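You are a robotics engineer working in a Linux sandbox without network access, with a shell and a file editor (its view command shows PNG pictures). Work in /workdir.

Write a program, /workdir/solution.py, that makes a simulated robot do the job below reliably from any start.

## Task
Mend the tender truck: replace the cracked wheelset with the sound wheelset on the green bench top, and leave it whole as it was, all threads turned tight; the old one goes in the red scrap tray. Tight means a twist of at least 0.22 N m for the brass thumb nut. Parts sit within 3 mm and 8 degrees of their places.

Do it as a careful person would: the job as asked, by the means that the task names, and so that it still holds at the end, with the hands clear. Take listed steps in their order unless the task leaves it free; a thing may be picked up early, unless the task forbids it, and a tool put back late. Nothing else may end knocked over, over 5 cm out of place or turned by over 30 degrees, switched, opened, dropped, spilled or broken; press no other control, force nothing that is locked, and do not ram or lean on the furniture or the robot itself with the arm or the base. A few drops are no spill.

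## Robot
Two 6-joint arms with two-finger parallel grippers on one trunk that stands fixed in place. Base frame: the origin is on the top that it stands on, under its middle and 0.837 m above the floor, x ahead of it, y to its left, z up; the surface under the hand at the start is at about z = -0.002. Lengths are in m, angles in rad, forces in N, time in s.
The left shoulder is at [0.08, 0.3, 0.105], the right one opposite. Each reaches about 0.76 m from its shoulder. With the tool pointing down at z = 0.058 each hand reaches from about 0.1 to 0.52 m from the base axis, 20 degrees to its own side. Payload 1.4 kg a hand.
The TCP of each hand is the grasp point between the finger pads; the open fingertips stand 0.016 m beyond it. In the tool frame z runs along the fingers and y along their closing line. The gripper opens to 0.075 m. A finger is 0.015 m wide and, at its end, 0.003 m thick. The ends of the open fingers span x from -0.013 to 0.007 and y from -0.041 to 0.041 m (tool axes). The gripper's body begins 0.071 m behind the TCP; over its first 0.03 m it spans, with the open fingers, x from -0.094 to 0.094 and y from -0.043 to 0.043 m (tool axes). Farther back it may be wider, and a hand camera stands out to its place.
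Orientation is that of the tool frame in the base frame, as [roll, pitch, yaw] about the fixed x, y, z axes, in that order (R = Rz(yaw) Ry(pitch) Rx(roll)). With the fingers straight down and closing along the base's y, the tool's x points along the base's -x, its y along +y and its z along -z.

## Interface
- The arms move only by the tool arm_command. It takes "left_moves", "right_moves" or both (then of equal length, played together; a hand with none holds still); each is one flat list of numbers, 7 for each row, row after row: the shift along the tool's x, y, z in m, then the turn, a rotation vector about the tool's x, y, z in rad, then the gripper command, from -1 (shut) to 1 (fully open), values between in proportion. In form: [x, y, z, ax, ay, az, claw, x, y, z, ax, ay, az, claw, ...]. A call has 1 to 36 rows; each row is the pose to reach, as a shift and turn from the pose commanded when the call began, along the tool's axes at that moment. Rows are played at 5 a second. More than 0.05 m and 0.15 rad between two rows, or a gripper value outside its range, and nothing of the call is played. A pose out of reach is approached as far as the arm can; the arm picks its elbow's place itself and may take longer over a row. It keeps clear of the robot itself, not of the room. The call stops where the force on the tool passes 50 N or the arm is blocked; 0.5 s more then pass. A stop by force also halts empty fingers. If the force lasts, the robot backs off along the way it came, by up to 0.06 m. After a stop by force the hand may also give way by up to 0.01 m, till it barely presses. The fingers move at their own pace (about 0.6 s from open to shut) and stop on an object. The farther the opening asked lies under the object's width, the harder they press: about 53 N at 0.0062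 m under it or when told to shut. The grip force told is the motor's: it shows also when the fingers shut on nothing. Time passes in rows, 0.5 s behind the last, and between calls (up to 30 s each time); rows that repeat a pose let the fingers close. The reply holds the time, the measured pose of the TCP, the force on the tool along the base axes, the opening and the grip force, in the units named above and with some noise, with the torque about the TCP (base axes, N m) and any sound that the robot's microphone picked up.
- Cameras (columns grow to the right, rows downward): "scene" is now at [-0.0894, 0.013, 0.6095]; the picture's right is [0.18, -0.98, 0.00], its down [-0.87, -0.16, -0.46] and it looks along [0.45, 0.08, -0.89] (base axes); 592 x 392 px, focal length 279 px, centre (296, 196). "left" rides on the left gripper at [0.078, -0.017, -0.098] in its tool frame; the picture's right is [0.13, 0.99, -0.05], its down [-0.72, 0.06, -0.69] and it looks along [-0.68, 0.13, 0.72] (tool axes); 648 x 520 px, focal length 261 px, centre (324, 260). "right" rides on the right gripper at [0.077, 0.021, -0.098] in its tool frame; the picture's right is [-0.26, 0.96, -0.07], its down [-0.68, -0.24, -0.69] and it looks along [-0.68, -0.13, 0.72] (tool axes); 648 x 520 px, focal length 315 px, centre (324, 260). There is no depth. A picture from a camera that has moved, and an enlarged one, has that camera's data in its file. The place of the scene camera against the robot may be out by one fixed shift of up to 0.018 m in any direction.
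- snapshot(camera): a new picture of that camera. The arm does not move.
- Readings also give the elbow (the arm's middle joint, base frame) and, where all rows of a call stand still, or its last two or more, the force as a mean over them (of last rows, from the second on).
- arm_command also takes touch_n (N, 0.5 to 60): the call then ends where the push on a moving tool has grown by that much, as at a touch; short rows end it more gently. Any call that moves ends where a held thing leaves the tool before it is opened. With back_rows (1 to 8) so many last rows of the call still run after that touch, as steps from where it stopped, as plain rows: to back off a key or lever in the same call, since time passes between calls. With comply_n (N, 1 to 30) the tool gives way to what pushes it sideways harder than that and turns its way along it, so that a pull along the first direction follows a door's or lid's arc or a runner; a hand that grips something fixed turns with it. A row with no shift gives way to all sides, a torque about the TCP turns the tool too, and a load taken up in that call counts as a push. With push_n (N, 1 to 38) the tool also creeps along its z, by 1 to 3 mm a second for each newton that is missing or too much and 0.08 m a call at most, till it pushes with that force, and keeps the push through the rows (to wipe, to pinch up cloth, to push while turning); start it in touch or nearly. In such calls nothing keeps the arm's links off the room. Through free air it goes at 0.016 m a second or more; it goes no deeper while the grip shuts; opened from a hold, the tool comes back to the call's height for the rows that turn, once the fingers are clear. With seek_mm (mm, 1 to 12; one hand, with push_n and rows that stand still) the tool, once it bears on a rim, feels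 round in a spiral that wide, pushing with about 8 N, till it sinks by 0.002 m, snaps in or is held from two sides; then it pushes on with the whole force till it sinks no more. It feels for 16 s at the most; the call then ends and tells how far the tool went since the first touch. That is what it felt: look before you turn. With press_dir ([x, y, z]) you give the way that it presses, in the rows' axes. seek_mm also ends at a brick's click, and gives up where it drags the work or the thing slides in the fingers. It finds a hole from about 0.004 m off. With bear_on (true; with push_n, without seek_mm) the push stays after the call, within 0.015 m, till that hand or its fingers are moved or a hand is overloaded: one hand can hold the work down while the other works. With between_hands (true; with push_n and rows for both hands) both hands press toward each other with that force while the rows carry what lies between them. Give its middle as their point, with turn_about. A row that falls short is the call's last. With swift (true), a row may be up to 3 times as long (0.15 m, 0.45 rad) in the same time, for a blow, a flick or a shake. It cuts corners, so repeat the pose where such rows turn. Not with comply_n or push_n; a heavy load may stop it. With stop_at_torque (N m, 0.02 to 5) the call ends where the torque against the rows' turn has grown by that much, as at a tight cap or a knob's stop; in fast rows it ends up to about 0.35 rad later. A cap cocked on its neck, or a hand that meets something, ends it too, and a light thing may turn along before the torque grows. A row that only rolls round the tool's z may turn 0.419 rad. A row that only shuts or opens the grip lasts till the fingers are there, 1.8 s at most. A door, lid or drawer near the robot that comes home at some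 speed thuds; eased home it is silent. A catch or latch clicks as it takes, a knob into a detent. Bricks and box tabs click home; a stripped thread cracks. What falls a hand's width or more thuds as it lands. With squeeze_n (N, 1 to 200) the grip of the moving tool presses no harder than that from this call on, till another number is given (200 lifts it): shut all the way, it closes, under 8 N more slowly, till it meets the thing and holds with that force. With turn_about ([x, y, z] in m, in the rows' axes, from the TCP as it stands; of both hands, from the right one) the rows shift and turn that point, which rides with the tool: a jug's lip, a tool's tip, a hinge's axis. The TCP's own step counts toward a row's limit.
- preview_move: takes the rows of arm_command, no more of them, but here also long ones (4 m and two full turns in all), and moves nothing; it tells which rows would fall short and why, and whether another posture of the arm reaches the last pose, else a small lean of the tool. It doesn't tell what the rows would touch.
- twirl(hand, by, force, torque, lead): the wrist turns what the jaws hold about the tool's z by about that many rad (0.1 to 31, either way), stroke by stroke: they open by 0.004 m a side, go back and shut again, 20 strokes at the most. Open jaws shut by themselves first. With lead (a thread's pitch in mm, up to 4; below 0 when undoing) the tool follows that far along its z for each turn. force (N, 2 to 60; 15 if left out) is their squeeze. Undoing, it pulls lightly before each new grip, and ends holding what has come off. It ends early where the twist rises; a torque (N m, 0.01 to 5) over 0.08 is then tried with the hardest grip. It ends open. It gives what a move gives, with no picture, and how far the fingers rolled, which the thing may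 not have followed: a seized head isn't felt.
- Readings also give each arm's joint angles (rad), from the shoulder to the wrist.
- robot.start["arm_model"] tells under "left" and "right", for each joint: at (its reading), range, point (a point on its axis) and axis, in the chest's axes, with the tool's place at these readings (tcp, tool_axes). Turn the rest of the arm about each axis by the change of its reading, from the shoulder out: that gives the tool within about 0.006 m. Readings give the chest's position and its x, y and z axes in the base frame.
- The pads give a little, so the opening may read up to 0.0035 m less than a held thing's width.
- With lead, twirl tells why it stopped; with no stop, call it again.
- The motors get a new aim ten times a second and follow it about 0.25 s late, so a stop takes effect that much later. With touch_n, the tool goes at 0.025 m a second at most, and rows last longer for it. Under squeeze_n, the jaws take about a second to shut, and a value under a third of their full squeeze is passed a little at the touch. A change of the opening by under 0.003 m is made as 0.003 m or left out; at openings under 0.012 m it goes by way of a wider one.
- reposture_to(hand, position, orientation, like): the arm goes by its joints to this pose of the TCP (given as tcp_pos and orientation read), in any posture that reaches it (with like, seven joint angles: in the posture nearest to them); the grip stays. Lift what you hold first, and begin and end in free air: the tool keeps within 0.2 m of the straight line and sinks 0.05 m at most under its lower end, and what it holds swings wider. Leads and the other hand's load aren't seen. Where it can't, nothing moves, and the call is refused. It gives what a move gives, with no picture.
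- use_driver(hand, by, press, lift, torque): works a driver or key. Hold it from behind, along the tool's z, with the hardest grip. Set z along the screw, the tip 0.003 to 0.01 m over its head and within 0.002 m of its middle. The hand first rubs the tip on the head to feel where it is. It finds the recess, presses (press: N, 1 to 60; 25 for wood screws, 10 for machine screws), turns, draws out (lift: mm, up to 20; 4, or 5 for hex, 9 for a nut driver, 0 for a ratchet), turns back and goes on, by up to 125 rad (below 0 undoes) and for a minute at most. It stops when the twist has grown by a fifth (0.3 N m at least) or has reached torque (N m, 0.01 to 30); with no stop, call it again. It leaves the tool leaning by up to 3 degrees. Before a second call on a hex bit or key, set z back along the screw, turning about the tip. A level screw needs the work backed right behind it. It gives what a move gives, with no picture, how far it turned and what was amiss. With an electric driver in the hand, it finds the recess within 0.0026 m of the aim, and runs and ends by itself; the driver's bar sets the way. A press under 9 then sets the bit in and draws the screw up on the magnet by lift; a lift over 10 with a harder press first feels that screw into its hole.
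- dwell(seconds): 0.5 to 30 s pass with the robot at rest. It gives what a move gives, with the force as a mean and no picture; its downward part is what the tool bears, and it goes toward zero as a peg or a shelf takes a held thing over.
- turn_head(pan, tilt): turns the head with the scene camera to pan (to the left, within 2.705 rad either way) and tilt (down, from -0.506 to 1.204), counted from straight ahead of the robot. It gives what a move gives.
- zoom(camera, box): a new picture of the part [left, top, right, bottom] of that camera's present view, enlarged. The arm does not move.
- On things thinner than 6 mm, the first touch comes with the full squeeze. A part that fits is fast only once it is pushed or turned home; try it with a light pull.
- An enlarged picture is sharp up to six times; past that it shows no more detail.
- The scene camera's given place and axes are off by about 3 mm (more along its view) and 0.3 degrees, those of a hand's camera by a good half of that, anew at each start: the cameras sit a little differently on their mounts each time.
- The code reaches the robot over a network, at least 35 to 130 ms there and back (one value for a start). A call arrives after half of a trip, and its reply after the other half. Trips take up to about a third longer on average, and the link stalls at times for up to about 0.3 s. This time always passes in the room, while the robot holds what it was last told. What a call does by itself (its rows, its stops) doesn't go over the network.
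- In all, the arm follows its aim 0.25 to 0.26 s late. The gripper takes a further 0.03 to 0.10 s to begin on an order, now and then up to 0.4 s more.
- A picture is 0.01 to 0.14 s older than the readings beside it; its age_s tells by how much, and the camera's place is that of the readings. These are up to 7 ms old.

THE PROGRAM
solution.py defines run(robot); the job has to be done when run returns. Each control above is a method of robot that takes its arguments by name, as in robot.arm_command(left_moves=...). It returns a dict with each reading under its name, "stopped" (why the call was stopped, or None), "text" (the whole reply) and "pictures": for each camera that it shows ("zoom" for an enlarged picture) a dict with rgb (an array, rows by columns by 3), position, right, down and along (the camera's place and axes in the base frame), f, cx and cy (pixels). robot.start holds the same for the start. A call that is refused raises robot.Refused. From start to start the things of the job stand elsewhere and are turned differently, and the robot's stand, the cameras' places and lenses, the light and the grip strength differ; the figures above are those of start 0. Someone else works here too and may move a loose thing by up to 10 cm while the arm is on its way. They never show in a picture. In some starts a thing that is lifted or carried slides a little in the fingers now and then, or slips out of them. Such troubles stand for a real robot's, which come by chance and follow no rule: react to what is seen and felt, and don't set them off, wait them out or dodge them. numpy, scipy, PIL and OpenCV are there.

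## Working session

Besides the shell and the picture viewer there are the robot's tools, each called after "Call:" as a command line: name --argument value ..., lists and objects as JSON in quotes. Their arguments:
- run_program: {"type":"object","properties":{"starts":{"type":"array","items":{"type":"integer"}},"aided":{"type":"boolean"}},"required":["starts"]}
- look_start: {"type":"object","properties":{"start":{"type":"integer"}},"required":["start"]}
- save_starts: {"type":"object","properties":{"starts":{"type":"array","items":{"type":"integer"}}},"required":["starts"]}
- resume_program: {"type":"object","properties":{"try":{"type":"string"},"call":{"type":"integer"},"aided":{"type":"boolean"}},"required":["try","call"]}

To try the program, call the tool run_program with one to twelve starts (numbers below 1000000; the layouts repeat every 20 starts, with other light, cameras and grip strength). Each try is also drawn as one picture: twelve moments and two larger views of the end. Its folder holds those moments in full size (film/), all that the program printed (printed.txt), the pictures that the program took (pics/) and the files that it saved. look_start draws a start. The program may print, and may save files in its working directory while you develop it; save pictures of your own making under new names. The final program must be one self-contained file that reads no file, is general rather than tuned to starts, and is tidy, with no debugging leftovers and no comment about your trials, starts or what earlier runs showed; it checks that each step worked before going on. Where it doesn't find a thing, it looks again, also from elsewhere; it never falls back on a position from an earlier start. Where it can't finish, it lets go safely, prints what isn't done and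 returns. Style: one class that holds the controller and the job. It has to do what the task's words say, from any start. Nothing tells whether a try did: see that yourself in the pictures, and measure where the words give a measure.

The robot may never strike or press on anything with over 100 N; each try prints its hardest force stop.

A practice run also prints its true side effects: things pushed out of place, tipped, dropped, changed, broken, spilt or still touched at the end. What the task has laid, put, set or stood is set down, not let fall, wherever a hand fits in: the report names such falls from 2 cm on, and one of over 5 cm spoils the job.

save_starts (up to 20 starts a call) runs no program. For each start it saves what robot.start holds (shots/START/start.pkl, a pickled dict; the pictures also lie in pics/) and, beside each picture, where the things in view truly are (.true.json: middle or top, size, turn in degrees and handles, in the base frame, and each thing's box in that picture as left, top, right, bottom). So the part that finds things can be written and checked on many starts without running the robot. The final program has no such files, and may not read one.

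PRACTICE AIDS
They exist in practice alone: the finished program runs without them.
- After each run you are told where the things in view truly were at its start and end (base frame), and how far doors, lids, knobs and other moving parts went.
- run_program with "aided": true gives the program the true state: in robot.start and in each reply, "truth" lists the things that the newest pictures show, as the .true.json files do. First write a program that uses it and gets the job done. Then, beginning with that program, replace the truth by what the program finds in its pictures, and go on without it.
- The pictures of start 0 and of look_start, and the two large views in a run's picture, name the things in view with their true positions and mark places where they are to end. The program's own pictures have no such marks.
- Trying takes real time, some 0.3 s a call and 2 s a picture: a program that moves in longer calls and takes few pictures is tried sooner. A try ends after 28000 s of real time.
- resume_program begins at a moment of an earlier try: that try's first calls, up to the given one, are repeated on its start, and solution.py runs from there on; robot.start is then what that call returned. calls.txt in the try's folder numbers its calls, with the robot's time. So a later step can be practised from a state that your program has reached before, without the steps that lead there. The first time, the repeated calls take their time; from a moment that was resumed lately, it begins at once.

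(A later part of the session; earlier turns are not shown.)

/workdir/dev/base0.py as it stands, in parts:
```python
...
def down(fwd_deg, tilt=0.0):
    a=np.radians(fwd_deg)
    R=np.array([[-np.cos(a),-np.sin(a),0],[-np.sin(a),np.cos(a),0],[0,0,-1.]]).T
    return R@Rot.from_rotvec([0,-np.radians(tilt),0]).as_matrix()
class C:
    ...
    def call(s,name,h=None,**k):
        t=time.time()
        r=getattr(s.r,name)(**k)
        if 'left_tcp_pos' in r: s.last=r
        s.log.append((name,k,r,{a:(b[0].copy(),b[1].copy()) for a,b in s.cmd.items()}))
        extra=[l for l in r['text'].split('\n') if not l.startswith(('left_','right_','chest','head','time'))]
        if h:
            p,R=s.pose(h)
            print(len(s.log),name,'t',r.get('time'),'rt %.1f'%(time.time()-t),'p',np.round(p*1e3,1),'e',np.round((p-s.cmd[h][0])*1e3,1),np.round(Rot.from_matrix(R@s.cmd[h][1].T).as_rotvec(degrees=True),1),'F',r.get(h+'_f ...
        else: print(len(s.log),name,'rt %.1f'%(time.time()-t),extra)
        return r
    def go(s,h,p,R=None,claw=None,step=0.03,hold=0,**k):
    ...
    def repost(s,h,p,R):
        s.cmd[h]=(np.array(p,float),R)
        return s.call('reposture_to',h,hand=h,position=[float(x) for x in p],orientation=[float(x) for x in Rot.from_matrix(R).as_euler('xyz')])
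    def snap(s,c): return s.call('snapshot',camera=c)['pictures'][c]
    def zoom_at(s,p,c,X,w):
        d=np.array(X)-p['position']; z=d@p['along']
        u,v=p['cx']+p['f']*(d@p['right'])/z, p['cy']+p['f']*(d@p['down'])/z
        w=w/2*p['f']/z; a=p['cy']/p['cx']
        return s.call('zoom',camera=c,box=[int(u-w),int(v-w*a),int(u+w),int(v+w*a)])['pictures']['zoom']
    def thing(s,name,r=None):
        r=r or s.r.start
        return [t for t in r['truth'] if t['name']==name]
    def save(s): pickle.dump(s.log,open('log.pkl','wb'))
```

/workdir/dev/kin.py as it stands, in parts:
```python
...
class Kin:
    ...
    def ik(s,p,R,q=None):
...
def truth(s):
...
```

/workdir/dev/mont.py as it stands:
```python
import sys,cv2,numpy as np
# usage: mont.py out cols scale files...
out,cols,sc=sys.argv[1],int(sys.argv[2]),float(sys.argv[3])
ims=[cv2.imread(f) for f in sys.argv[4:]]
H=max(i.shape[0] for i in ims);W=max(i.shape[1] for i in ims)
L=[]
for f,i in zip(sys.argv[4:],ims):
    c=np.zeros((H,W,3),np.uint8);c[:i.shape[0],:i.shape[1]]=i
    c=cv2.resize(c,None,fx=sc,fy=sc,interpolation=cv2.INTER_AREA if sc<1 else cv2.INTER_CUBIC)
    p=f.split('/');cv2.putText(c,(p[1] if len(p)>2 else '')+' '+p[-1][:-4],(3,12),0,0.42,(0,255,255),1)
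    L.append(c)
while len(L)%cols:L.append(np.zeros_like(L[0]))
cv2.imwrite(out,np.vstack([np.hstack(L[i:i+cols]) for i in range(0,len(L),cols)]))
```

```bash
cd /workdir
sed -i "s/('left_','right_','chest','head','time')/('left_','right_','chest','head','time','left joints allow','right joints allow')/" dev/base0.py
(cat dev/base0.py; sed -n '/^class Kin/,/^def truth/p' dev/kin.py | head -n -1) > dev/base1.py
cat >> dev/base1.py <<'E'
def lean(K,p,R):
    v=p-K.pt[0];ax=np.array([v[1],-v[0],0]);ax/=np.linalg.norm(ax)
    for a in range(0,60,2):
        B=Rot.from_rotvec(ax*np.radians(a)).as_matrix()@R
        q=K.ik(p,B)
        if q is not None and q[3]<1.5: return B
E
cat dev/base1.py > solution.py; cat >> solution.py <<'E'
def run(robot):
    c=C(robot)
    c.log.append(('start',{},robot.start,{}))
    c.call('turn_head',pan=0.0,tilt=1.1)
    sc=c.snap('scene'); r0=c.log[-1][2]
    nut=np.array(c.thing('brass thumb nut',r0)[0]['centre'])
    sp=np.array(min((t['centre'] for t in c.thing('sound wheelset',r0)),key=lambda p:p[2]))
    c.zoom_at(sc,'scene',nut-[0,0,0.035],0.28)
    c.zoom_at(sc,'scene',sp,0.22)
    c.zoom_at(sc,'scene',[0.06,0.3,0],0.3);c.zoom_at(sc,'scene',[0.06,-0.3,0],0.3)
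    for h,sg in(('right',1),('left',-1)):
        K=Kin(robot.start['arm_model'][h],robot.start['chest position'])
        home=np.array([0.28,-sg*0.3,0.16])
        c.repost(h,home,lean(K,home,down(sg*30)))
        if h=='right':
            for f in(30,-30):
                p=sp+[0,0,0.09];c.go(h,p,lean(K,p,down(f)),hold=1);pic=c.snap(h)
            c.go(h,home,lean(K,home,down(sg*30)))
        for d,f,cl in(((0,-0.12,0.07),90,1),((0,-0.05,0.06),90,1),((0,0,0.07),90,1),((0,0,0.045),90,1),((0,0,0.045),45,1),((0,0,0.045),0,1),((0,0,0.045),-45,1),((-0.05,0,0.05),0,0.3),((-0.08,-0.08,0.06),45,-0.3)):
            p=nut+[d[0],sg*d[1],d[2]]
            c.go(h,p,lean(K,p,down(sg*f)),hold=1,claw=cl)
            pic=c.snap(h)
        c.go(h,home,lean(K,home,down(sg*30)))
    c.save()
E
```

```text
(no output)
```

Call:
run_program --starts '[0,7,4]' --aided true

```text
start 0: the program ran to its end; ended at 54 s after 51 calls; force stops 0; side effects: none; picture: runs/005_start0/film.png
truly, at the start (base frame, m): sound wheelset middle [0.315, 0.077, 0.052], turned -94.0 degrees; sound wheelset middle [0.167, -0.179, 0.029], turned -68.0 degrees; maple keeper plate middle [0.311, 0.019, 0.063], turned -94.0 degrees; brass thumb nut middle [0.311, 0.019, 0.075], turned -94.0 degrees; cracked wheelset middle [0.307, -0.039, 0.052], turned -94.0 degrees; red scrap tray top [0.318, 0.274, 0.002], turned -96.0 degrees; round smokebox front middle [0.36, -0.318, 0.024], turned -81.0 degrees; red scrap tray middle [0.318, 0.274, 0.012], turned -96.0 degrees; tender truck leaflet middle [0.534, 0.057, 0.16], turned -91.0 degrees; notched wheelset holder middle [0.167, -0.179, 0.016], turned -68.0 degrees; walnut tender truck middle [0.311, 0.019, 0.042], turned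 -94.0 degrees; brass bell middle [0.102, -0.492, 0.028], turned -85.0 degrees; tall oak dome middle [0.107, -0.549, 0.033], turned -85.0 degrees; banded locomotive boiler middle [0.327, -0.677, 0.061], turned -115.0 degrees; long dowel-hole holder middle [0.11, -0.575, 0.008], turned -85.0 degrees; locomotive boiler leaflet middle [0.57, -0.686, 0.16], turned -94.0 degrees
truly, at the end (base frame, m): sound wheelset middle [0.315, 0.077, 0.052], turned -94.0 degrees; sound wheelset middle [0.167, -0.179, 0.029], turned -68.0 degrees; maple keeper plate middle [0.311, 0.019, 0.063], turned -94.0 degrees; brass thumb nut middle [0.311, 0.019, 0.075], turned -94.0 degrees; cracked wheelset middle [0.307, -0.039, 0.052], turned -94.0 degrees; red scrap tray top [0.318, 0.274, 0.002], turned -96.0 degrees; round smokebox front middle [0.36, -0.318, 0.024], turned -81.0 degrees; red scrap tray middle [0.318, 0.274, 0.012], turned -96.0 degrees; notched wheelset holder middle [0.167, -0.179, 0.016], turned -68.0 degrees; brass bell middle [0.102, -0.492, 0.028], turned -85.0 degrees; walnut tender truck middle [0.311, 0.019, 0.042], turned -94.0 degrees; tall oak dome middle [0.107, -0.549, 0.033], turned -85.0 degrees; tender truck leaflet middle [0.534, 0.057, 0.16], turned -91.0 degrees; long dowel-hole holder middle [0.11, -0.575, 0.008], turned -85.0 degrees; red headlamp middle [0.112, -0.607, 0.027], turned 6.0 degrees; banded locomotive boiler middle [0.327, -0.677, 0.061], turned -115.0 degrees
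751 0.1 None [] []
27 snapshot rt 0.5 ['taken']
28 arm_command t 27.0 rt 0.9 p [261.7  17.6 124.9] e [ 0.7 -1.4 -0.1] [-0.1  0.2 -0.3] F [-0.7, -1.1, -1.8] [0.03, 0.0, -0.06] gap 0.049 0.0 None [] []
29 snapshot rt 0.5 ['taken']
30 arm_command t 29.4 rt 0.9 p [232.2 -60.2 134.1] e [ 1.2  0.8 -0.9] [-0.2  0.1 -0.4] F [0.4, 2.0, 2.9] [-0.04, 0.0, -0.06] gap 0.0259 0.0 None [] []
31 snapshot rt 0.5 ['taken']
32 arm_command t 32.0 rt 1.0 p [ 279.3 -300.5  159. ] e [-0.7 -0.5 -1. ] [-0.2  0.1  0.1] F [-0.1, 0.7, -1.2] [-0.01, -0.04, -0.03] gap 0.0259 0.0 None [] []
33 reposture_to t 33.1 rt 0.5 p [281.2 299.8 160. ] e [ 1.2 -0.2  0. ] [-0.2  0.1  1. ] F [3.0, 0.6, 1.4] [-0.01, 0.03, 0.1] gap 0.0751 0.0 None [] []
34 arm_command t 35.8 rt 1.2 p [309.  140.6 145.3] e [-2.   1.6  0.3] [-0.3  0.   0.4] F [-1.3, 2.1, -1.9] [-0.01, 0.02, 0.01] gap 0.0751 0.0 None [] []
35 snapshot rt 0.5 ['taken']
36 arm_command t 37.4 rt 0.6 p [310.5  69.9 135.1] e [-0.5  0.9  0.1] [-0.3  0.  -0.1] F [-1.6, 0.7, -2.0] [-0.08, -0.01, 0.01] gap 0.0751 0.2 None [] []
37 snapshot rt 0.5 ['taken']
38 arm_command t 38.8 rt 0.5 p [311.   19.8 145.5] e [0.  0.8 0.5] [-0.4 -0.1 -0.2] F [-1.7, 2.8, -2.4] [-0.04, -0.02, -0.05] gap 0.0751 0.0 None [] []
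39 snapshot rt 0.5 ['taken']
40 arm_command t 39.9 rt 0.4 p [310.9  19.8 122.4] e [-0.1  0.8  2.4] [-0.4 -0.5 -0. ] F [-1.1, 1.6, 0.4] [0.0, -0.01, 0.01] gap 0.0751 0.0 None [] []
41 snapshot rt 0.4 ['taken']
42 arm_command t 42.3 rt 0.9 p [310.   18.6 120.6] e [-1.  -0.4  0.6] [-0.1 -0.1 -0.5] F [-1.2, 0.6, -0.8] [-0.03, -0.03, 0.0] gap 0.0751 0.2 None [] []
43 snapshot rt 0.5 ['taken']
44 arm_command t 44.7 rt 0.9 p [310.8  19.1 118.5] e [-0.2  0.1 -1.5] [ 0.3  0.4 -0.2] F [0.1, -0.2, -1.0] [0.02, -0.01, 0.07] gap 0.0751 0.1 None [] []
45 snapshot rt 0.6 ['taken']
46 arm_command t 47.1 rt 0.9 p [310.9  18.7 118.6] e [-0.1 -0.3 -1.4] [ 0.2  0.2 -0.5] F [1.8, -2.9, 0.5] [-0.03, 0.02, -0.03] gap 0.0751 0.1 None [] []
47 snapshot rt 0.5 ['taken']
48 arm_command t 49.5 rt 0.9 p [262.7  18.2 123.5] e [ 1.7 -0.8 -1.5] [-0.  -0.   0.4] F [0.5, -1.3, 0.4] [0.0, -0.04, 0.06] gap 0.049 0.0 None [] []
49 snapshot rt 0.5 ['taken']
50 arm_command t 51.8 rt 0.9 p [231.3  98.7 134.3] e [ 0.3 -0.3 -0.7] [ 0.3 -0.   0.3] F [1.0, -0.4, 0.7] [-0.01, 0.0, 0.06] gap 0.0259 0.1 None [] []
51 snapshot rt 0.6 ['taken']
52 arm_command t 54.0 rt 0.8 p [280.6 300.7 160.2] e [0.6 0.7 0.2] [ 0.2 -0.4  0. ] F [-2.4, -0.7, -1.1] [0.02, -0.01, 0.04] gap 0.0259 0.1 None [] []

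start 7: the program ran to its end; ended at 50 s after 51 calls; force stops 0; side effects: none; picture: runs/005_start7/film.png
truly, at the start (base frame, m): sound wheelset middle [0.251, 0.06, 0.043], turned -88.0 degrees; sound wheelset middle [0.174, -0.194, 0.022], turned 105.0 degrees; maple keeper plate middle [0.253, 0.007, 0.052], turned -88.0 degrees; brass thumb nut middle [0.253, 0.007, 0.064], turned -88.0 degrees; cracked wheelset middle [0.255, -0.045, 0.043], turned -88.0 degrees; red scrap tray top [0.23, 0.224, -0.002], turned -91.0 degrees; round smokebox front middle [0.373, -0.326, 0.017], turned -102.0 degrees; red scrap tray middle [0.23, 0.224, 0.007], turned -91.0 degrees; tender truck leaflet middle [0.472, -0.045, 0.116], turned -83.0 degrees; notched wheelset holder middle [0.174, -0.194, 0.01], turned -75.0 degrees; locomotive boiler leaflet middle [0.506, -0.594, 0.116], turned -77.0 degrees; red headlamp middle [0.17, -0.505, 0.019], turned 56.0 degrees; tall oak dome middle [0.13, -0.474, 0.025], turned -38.0 degrees; long dowel-hole holder middle [0.147, -0.488, 0.002], turned -38.0 degrees; walnut tender truck middle [0.253, 0.007, 0.034], turned -88.0 degrees; banded locomotive boiler middle [0.305, -0.621, 0.049], turned -93.0 degrees
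truly, at the end (base frame, m): sound wheelset middle [0.251, 0.06, 0.043], turned -88.0 degrees; sound wheelset middle [0.174, -0.194, 0.022], turned 105.0 degrees; maple keeper plate middle [0.253, 0.007, 0.052], turned -88.0 degrees; brass thumb nut middle [0.253, 0.007, 0.064], turned -88.0 degrees; cracked wheelset middle [0.255, -0.045, 0.043], turned -88.0 degrees; red scrap tray top [0.23, 0.224, -0.002], turned -91.0 degrees; round smokebox front middle [0.373, -0.326, 0.017], turned -102.0 degrees; red scrap tray middle [0.23, 0.224, 0.007], turned -91.0 degrees; notched wheelset holder middle [0.174, -0.194, 0.01], turned -75.0 degrees; tall oak dome middle [0.13, -0.474, 0.025], turned -38.0 degrees; brass bell middle [0.09, -0.444, 0.02], turned -38.0 degrees; long dowel-hole holder middle [0.147, -0.488, 0.002], turned -38.0 degrees; walnut tender truck middle [0.253, 0.007, 0.034], turned -88.0 degrees; tender truck leaflet middle [0.472, -0.045, 0.116], turned -83.0 degrees; banded locomotive boiler middle [0.305, -0.621, 0.049], turned -93.0 degrees; locomotive boiler leaflet middle [0.506, -0.594, 0.116], turned -77.0 degrees
 [0.05, -0.02, 0.01] gap 0.075 0.1 None [] []
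27 snapshot rt 0.4 ['taken']
28 arm_command t 24.4 rt 0.9 p [203.6   6.8 114.7] e [ 0.6 -0.2  0.7] [ 0.1 -0.  -0.5] F [-1.5, -2.1, -1.1] [0.01, -0.02, -0.04] gap 0.049 0.0 None [] []
29 snapshot rt 0.5 ['taken']
30 arm_command t 26.6 rt 0.9 p [174.6 -72.3 124.1] e [1.6 0.7 0.1] [-0.1  0.1 -0.2] F [1.1, 1.6, 0.9] [0.03, -0.01, 0.03] gap 0.026 0.1 None [] []
31 snapshot rt 0.5 ['taken']
32 arm_command t 29.0 rt 1.0 p [ 278.4 -299.5  161.6] e [-1.6  0.5  1.6] [-0.2 -0.   0.1] F [-2.2, 1.0, -2.4] [0.01, -0.03, -0.04] gap 0.026 0.0 None [] []
33 reposture_to t 30.1 rt 0.5 p [280.6 299.7 160. ] e [ 0.6 -0.3  0. ] [-0.2  0.4  1. ] F [2.6, 1.3, 1.9] [0.01, -0.02, 0.04] gap 0.075 0.0 None [] []
34 arm_command t 32.6 rt 1.1 p [253.6 128.3 133.5] e [ 0.6  1.3 -0.5] [0.3 0.4 0.8] F [0.1, 0.7, -0.5] [0.01, 0.0, 0.03] gap 0.075 0.0 None [] []
35 snapshot rt 0.5 ['taken']
36 arm_command t 34.0 rt 0.6 p [252.9  58.2 125.8] e [-0.1  1.2  1.8] [-0.   0.   0.2] F [-3.4, 4.0, -2.5] [-0.03, -0.05, 0.03] gap 0.075 0.1 None [] []
37 snapshot rt 0.4 ['taken']
38 arm_command t 35.2 rt 0.5 p [252.8   8.1 134. ] e [-0.2  1.1  0. ] [-0.1 -0.  -0.1] F [-4.0, 6.1, -2.8] [0.0, -0.03, -0.06] gap 0.075 0.1 None [] []
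39 snapshot rt 0.4 ['taken']
40 arm_command t 36.3 rt 0.4 p [253.5   7.2 109.5] e [0.5 0.2 0.5] [0.1 0.1 0. ] F [0.3, -1.6, 0.8] [0.03, 0.03, -0.03] gap 0.075 0.0 None [] []
41 snapshot rt 0.4 ['taken']
42 arm_command t 38.5 rt 0.9 p [252.    6.2 109.9] e [-1.  -0.8  0.9] [-0.3 -0.1 -0.6] F [0.7, -0.9, 0.9] [0.0, -0.01, 0.01] gap 0.075 0.0 None [] []
43 snapshot rt 0.5 ['taken']
44 arm_command t 40.7 rt 0.9 p [251.9   6.5 108.4] e [-1.1 -0.5 -0.6] [ 0.1  0.2 -0.3] F [2.7, -4.9, 1.6] [0.08, 0.0, 0.07] gap 0.075 0.0 None [] []
45 snapshot rt 0.4 ['taken']
46 arm_command t 42.9 rt 0.9 p [252.    7.3 108.7] e [-1.   0.3 -0.3] [ 0.1  0.1 -0.3] F [1.6, -2.0, 1.0] [0.02, 0.0, -0.02] gap 0.075 0.1 None [] []
47 snapshot rt 0.4 ['taken']
48 arm_command t 45.1 rt 0.9 p [204.    7.6 113.3] e [ 1.   0.6 -0.7] [-0.2 -0.   0.3] F [0.0, -1.0, -0.6] [0.02, 0.0, 0.04] gap 0.049 0.1 None [] []
49 snapshot rt 0.5 ['taken']
50 arm_command t 47.3 rt 0.9 p [174.6  86.  123.8] e [ 1.6 -1.  -0.2] [ 0.  -0.   0.4] F [0.6, -1.1, 0.9] [0.01, -0.04, 0.02] gap 0.026 0.1 None [] []
51 snapshot rt 0.4 ['taken']
52 arm_command t 49.7 rt 1.0 p [278.7 298.8 159.9] e [-1.3 -1.2 -0.1] [ 0.1 -0.4  0.1] F [-2.0, -0.8, 0.2] [-0.01, 0.04, 0.07] gap 0.026 0.0 None [] []

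start 4: the program ran to its end; ended at 50 s after 51 calls; force stops 0; side effects: none; picture: runs/005_start4/film.png
truly, at the start (base frame, m): sound wheelset middle [0.253, 0.028, 0.047], turned -89.0 degrees; sound wheelset middle [0.219, -0.216, 0.025], turned 72.0 degrees; maple keeper plate middle [0.254, -0.026, 0.056], turned -89.0 degrees; brass thumb nut middle [0.254, -0.026, 0.068], turned -89.0 degrees; cracked wheelset middle [0.255, -0.079, 0.047], turned -89.0 degrees; red scrap tray top [0.234, 0.202, 0.0], turned -79.0 degrees; round smokebox front middle [0.296, -0.343, 0.018], turned -64.0 degrees; notched wheelset holder middle [0.219, -0.216, 0.013], turned -108.0 degrees; red scrap tray middle [0.234, 0.202, 0.008], turned -79.0 degrees; tall oak dome middle [0.179, -0.467, 0.026], turned -70.0 degrees; long dowel-hole holder middle [0.187, -0.488, 0.005], turned -70.0 degrees; tender truck leaflet middle [0.464, -0.092, 0.12], turned -90.0 degrees; walnut tender truck middle [0.254, -0.026, 0.038], turned -89.0 degrees; banded locomotive boiler middle [0.331, -0.614, 0.049], turned -96.0 degrees; locomotive boiler leaflet middle [0.542, -0.632, 0.12], turned -89.0 degrees
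truly, at the end (base frame, m): sound wheelset middle [0.253, 0.028, 0.047], turned -89.0 degrees; sound wheelset middle [0.219, -0.216, 0.025], turned 72.0 degrees; maple keeper plate middle [0.254, -0.026, 0.056], turned -89.0 degrees; brass thumb nut middle [0.254, -0.026, 0.068], turned -89.0 degrees; cracked wheelset middle [0.255, -0.079, 0.047], turned -89.0 degrees; red scrap tray top [0.234, 0.202, 0.0], turned -79.0 degrees; round smokebox front middle [0.296, -0.343, 0.018], turned -64.0 degrees; notched wheelset holder middle [0.219, -0.216, 0.013], turned -108.0 degrees; red scrap tray middle [0.234, 0.202, 0.008], turned -79.0 degrees; tall oak dome middle [0.179, -0.467, 0.026], turned -70.0 degrees; long dowel-hole holder middle [0.187, -0.488, 0.005], turned -70.0 degrees; tender truck leaflet middle [0.464, -0.092, 0.12], turned -90.0 degrees; walnut tender truck middle [0.254, -0.026, 0.038], turned -89.0 degrees; banded locomotive boiler middle [0.331, -0.614, 0.049], turned -96.0 degrees; locomotive boiler leaflet middle [0.542, -0.632, 0.12], turned -89.0 degrees
p 0.0751 0.2 None [] []
27 snapshot rt 0.5 ['taken']
28 arm_command t 24.5 rt 0.9 p [203.7 -25.8 118.7] e [-0.3  0.2  0.7] [ 0.1 -0.1 -0.4] F [-1.8, -3.0, -1.9] [0.02, 0.0, 0.02] gap 0.0489 0.0 None [] []
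29 snapshot rt 0.4 ['taken']
30 arm_command t 26.8 rt 0.9 p [ 175.7 -105.4  127. ] e [ 1.7  0.6 -1. ] [-0.  -0.  -0.3] F [0.9, 1.6, 1.6] [-0.02, 0.01, 0.0] gap 0.0259 0.1 None [] []
31 snapshot rt 0.4 ['taken']
32 arm_command t 29.1 rt 0.9 p [ 277.5 -300.1  160.2] e [-2.5 -0.1  0.2] [-0.3 -0.1 -0.1] F [0.8, 2.1, 0.9] [-0.07, 0.01, -0.01] gap 0.0259 0.1 None [] []
33 reposture_to t 30.2 rt 0.5 p [283.  299.6 159.9] e [ 3.  -0.4 -0.1] [-0.3 -0.3  0.5] F [2.7, 0.1, 1.6] [-0.03, 0.0, 0.03] gap 0.0751 0.0 None [] []
34 arm_command t 32.8 rt 1.1 p [253.8  95.  138.5] e [-0.2  1.   0.5] [-0.1  0.1  0.6] F [-2.1, 2.2, -1.3] [0.02, -0.04, 0.01] gap 0.0751 0.1 None [] []
35 snapshot rt 0.4 ['taken']
36 arm_command t 34.2 rt 0.6 p [256.5  26.4 128. ] e [2.5 2.4 0. ] [-0.3  0.1  0. ] F [-1.4, 2.3, -1.3] [0.01, -0.04, 0.01] gap 0.0751 0.0 None [] []
37 snapshot rt 0.4 ['taken']
38 arm_command t 35.6 rt 0.5 p [255.9 -23.6 138.5] e [1.9 2.4 0.5] [-0.2  0.3 -0.2] F [-1.4, 6.2, -3.2] [-0.07, -0.02, -0.05] gap 0.0751 0.1 None [] []
39 snapshot rt 0.4 ['taken']
40 arm_command t 36.6 rt 0.4 p [256.4 -25.1 115.5] e [2.4 0.9 2.5] [-0.3 -0.1 -0.2] F [-0.6, -0.1, -0.5] [0.01, -0.01, 0.0] gap 0.0751 0.0 None [] []
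41 snapshot rt 0.4 ['taken']
42 arm_command t 38.9 rt 0.9 p [253.2 -26.6 111.6] e [-0.8 -0.6 -1.4] [ 0.   0.1 -0.4] F [4.4, -6.0, 1.7] [-0.01, 0.02, -0.03] gap 0.0751 0.0 None [] []
43 snapshot rt 0.4 ['taken']
44 arm_command t 41.1 rt 0.9 p [253.  -26.4 111.1] e [-1.  -0.4 -1.9] [ 0.5  0.3 -0.6] F [2.1, -1.9, 0.7] [0.0, -0.02, -0.03] gap 0.0751 0.0 None [] []
45 snapshot rt 0.4 ['taken']
46 arm_command t 43.4 rt 0.9 p [253.8 -26.3 111.9] e [-0.2 -0.3 -1.1] [ 0.3  0.3 -0.2] F [2.0, -2.0, 0.6] [0.03, 0.01, -0.05] gap 0.0751 0.0 None [] []
47 snapshot rt 0.4 ['taken']
48 arm_command t 45.6 rt 0.9 p [204.6 -25.6 118.7] e [0.6 0.4 0.7] [-0.2 -0.1  0.5] F [-1.5, 3.3, -1.7] [-0.04, -0.02, -0.02] gap 0.0489 0.1 None [] []
49 snapshot rt 0.4 ['taken']
50 arm_command t 47.9 rt 0.9 p [175.6  53.4 128.5] e [ 1.6 -0.6  0.5] [0.2 0.2 0.4] F [1.5, -0.8, 0.2] [-0.01, 0.01, 0.0] gap 0.0259 0.0 None [] []
51 snapshot rt 0.4 ['taken']
52 arm_command t 50.3 rt 1.0 p [279.4 298.8 161.3] e [-0.6 -1.2  1.3] [ 0.2 -0.3  0.1] F [-3.1, -1.2, -2.4] [-0.03, -0.02, 0.04] gap 0.0259 0.1 None [] []
```

```bash
cd /workdir; python3 dev/mont.py dev/a.png 3 1 runs/005_start0/pics/00[356]_zoom.png runs/005_start7/pics/00[356]_zoom.png runs/005_start4/pics/00[34]_zoom.png runs/005_start7/pics/004_zoom.png; ls runs/005_start0/pics/*.png | xargs -n1 basename | tr '\n' ' '
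```

```text
000_left.png 000_right.png 000_scene.png 002_scene.png 003_zoom.png 004_zoom.png 005_zoom.png 006_zoom.png 009_right.png 012_right.png 016_right.png 018_right.png 020_right.png 022_right.png 025_right.png 027_right.png 029_right.png 032_right.png 034_right.png 039_left.png 041_left.png 044_left.png 046_left.png 048_left.png 051_left.png 053_left.png 055_left.png 058_left.png 
```

View /workdir/dev/a.png

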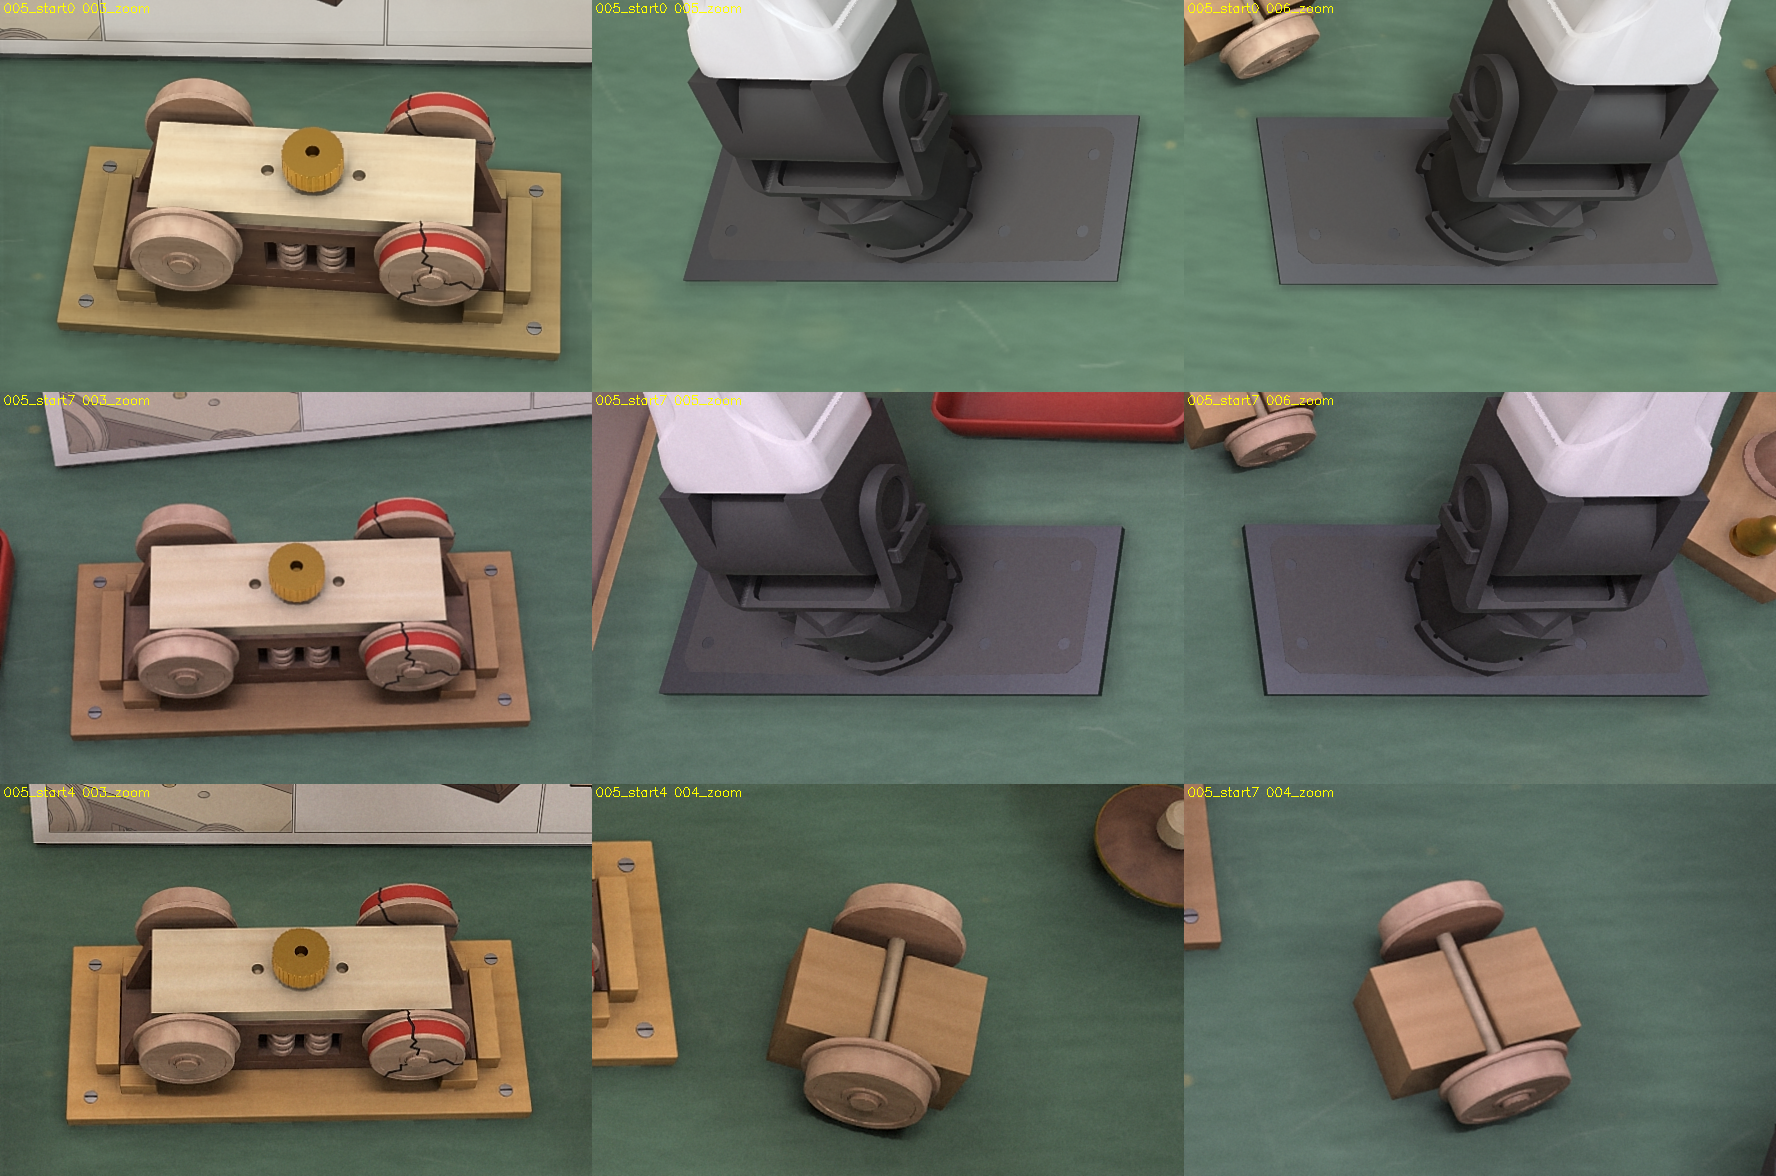

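```bash
cd /workdir; python3 dev/mont.py dev/a.png 3 0.95 runs/005_start0/pics/{009_right,022_right,027_right,046_left}.png $(ls runs/005_start4/pics/*right.png | sed -n '8p;10p')
```

```text
(no output)
```

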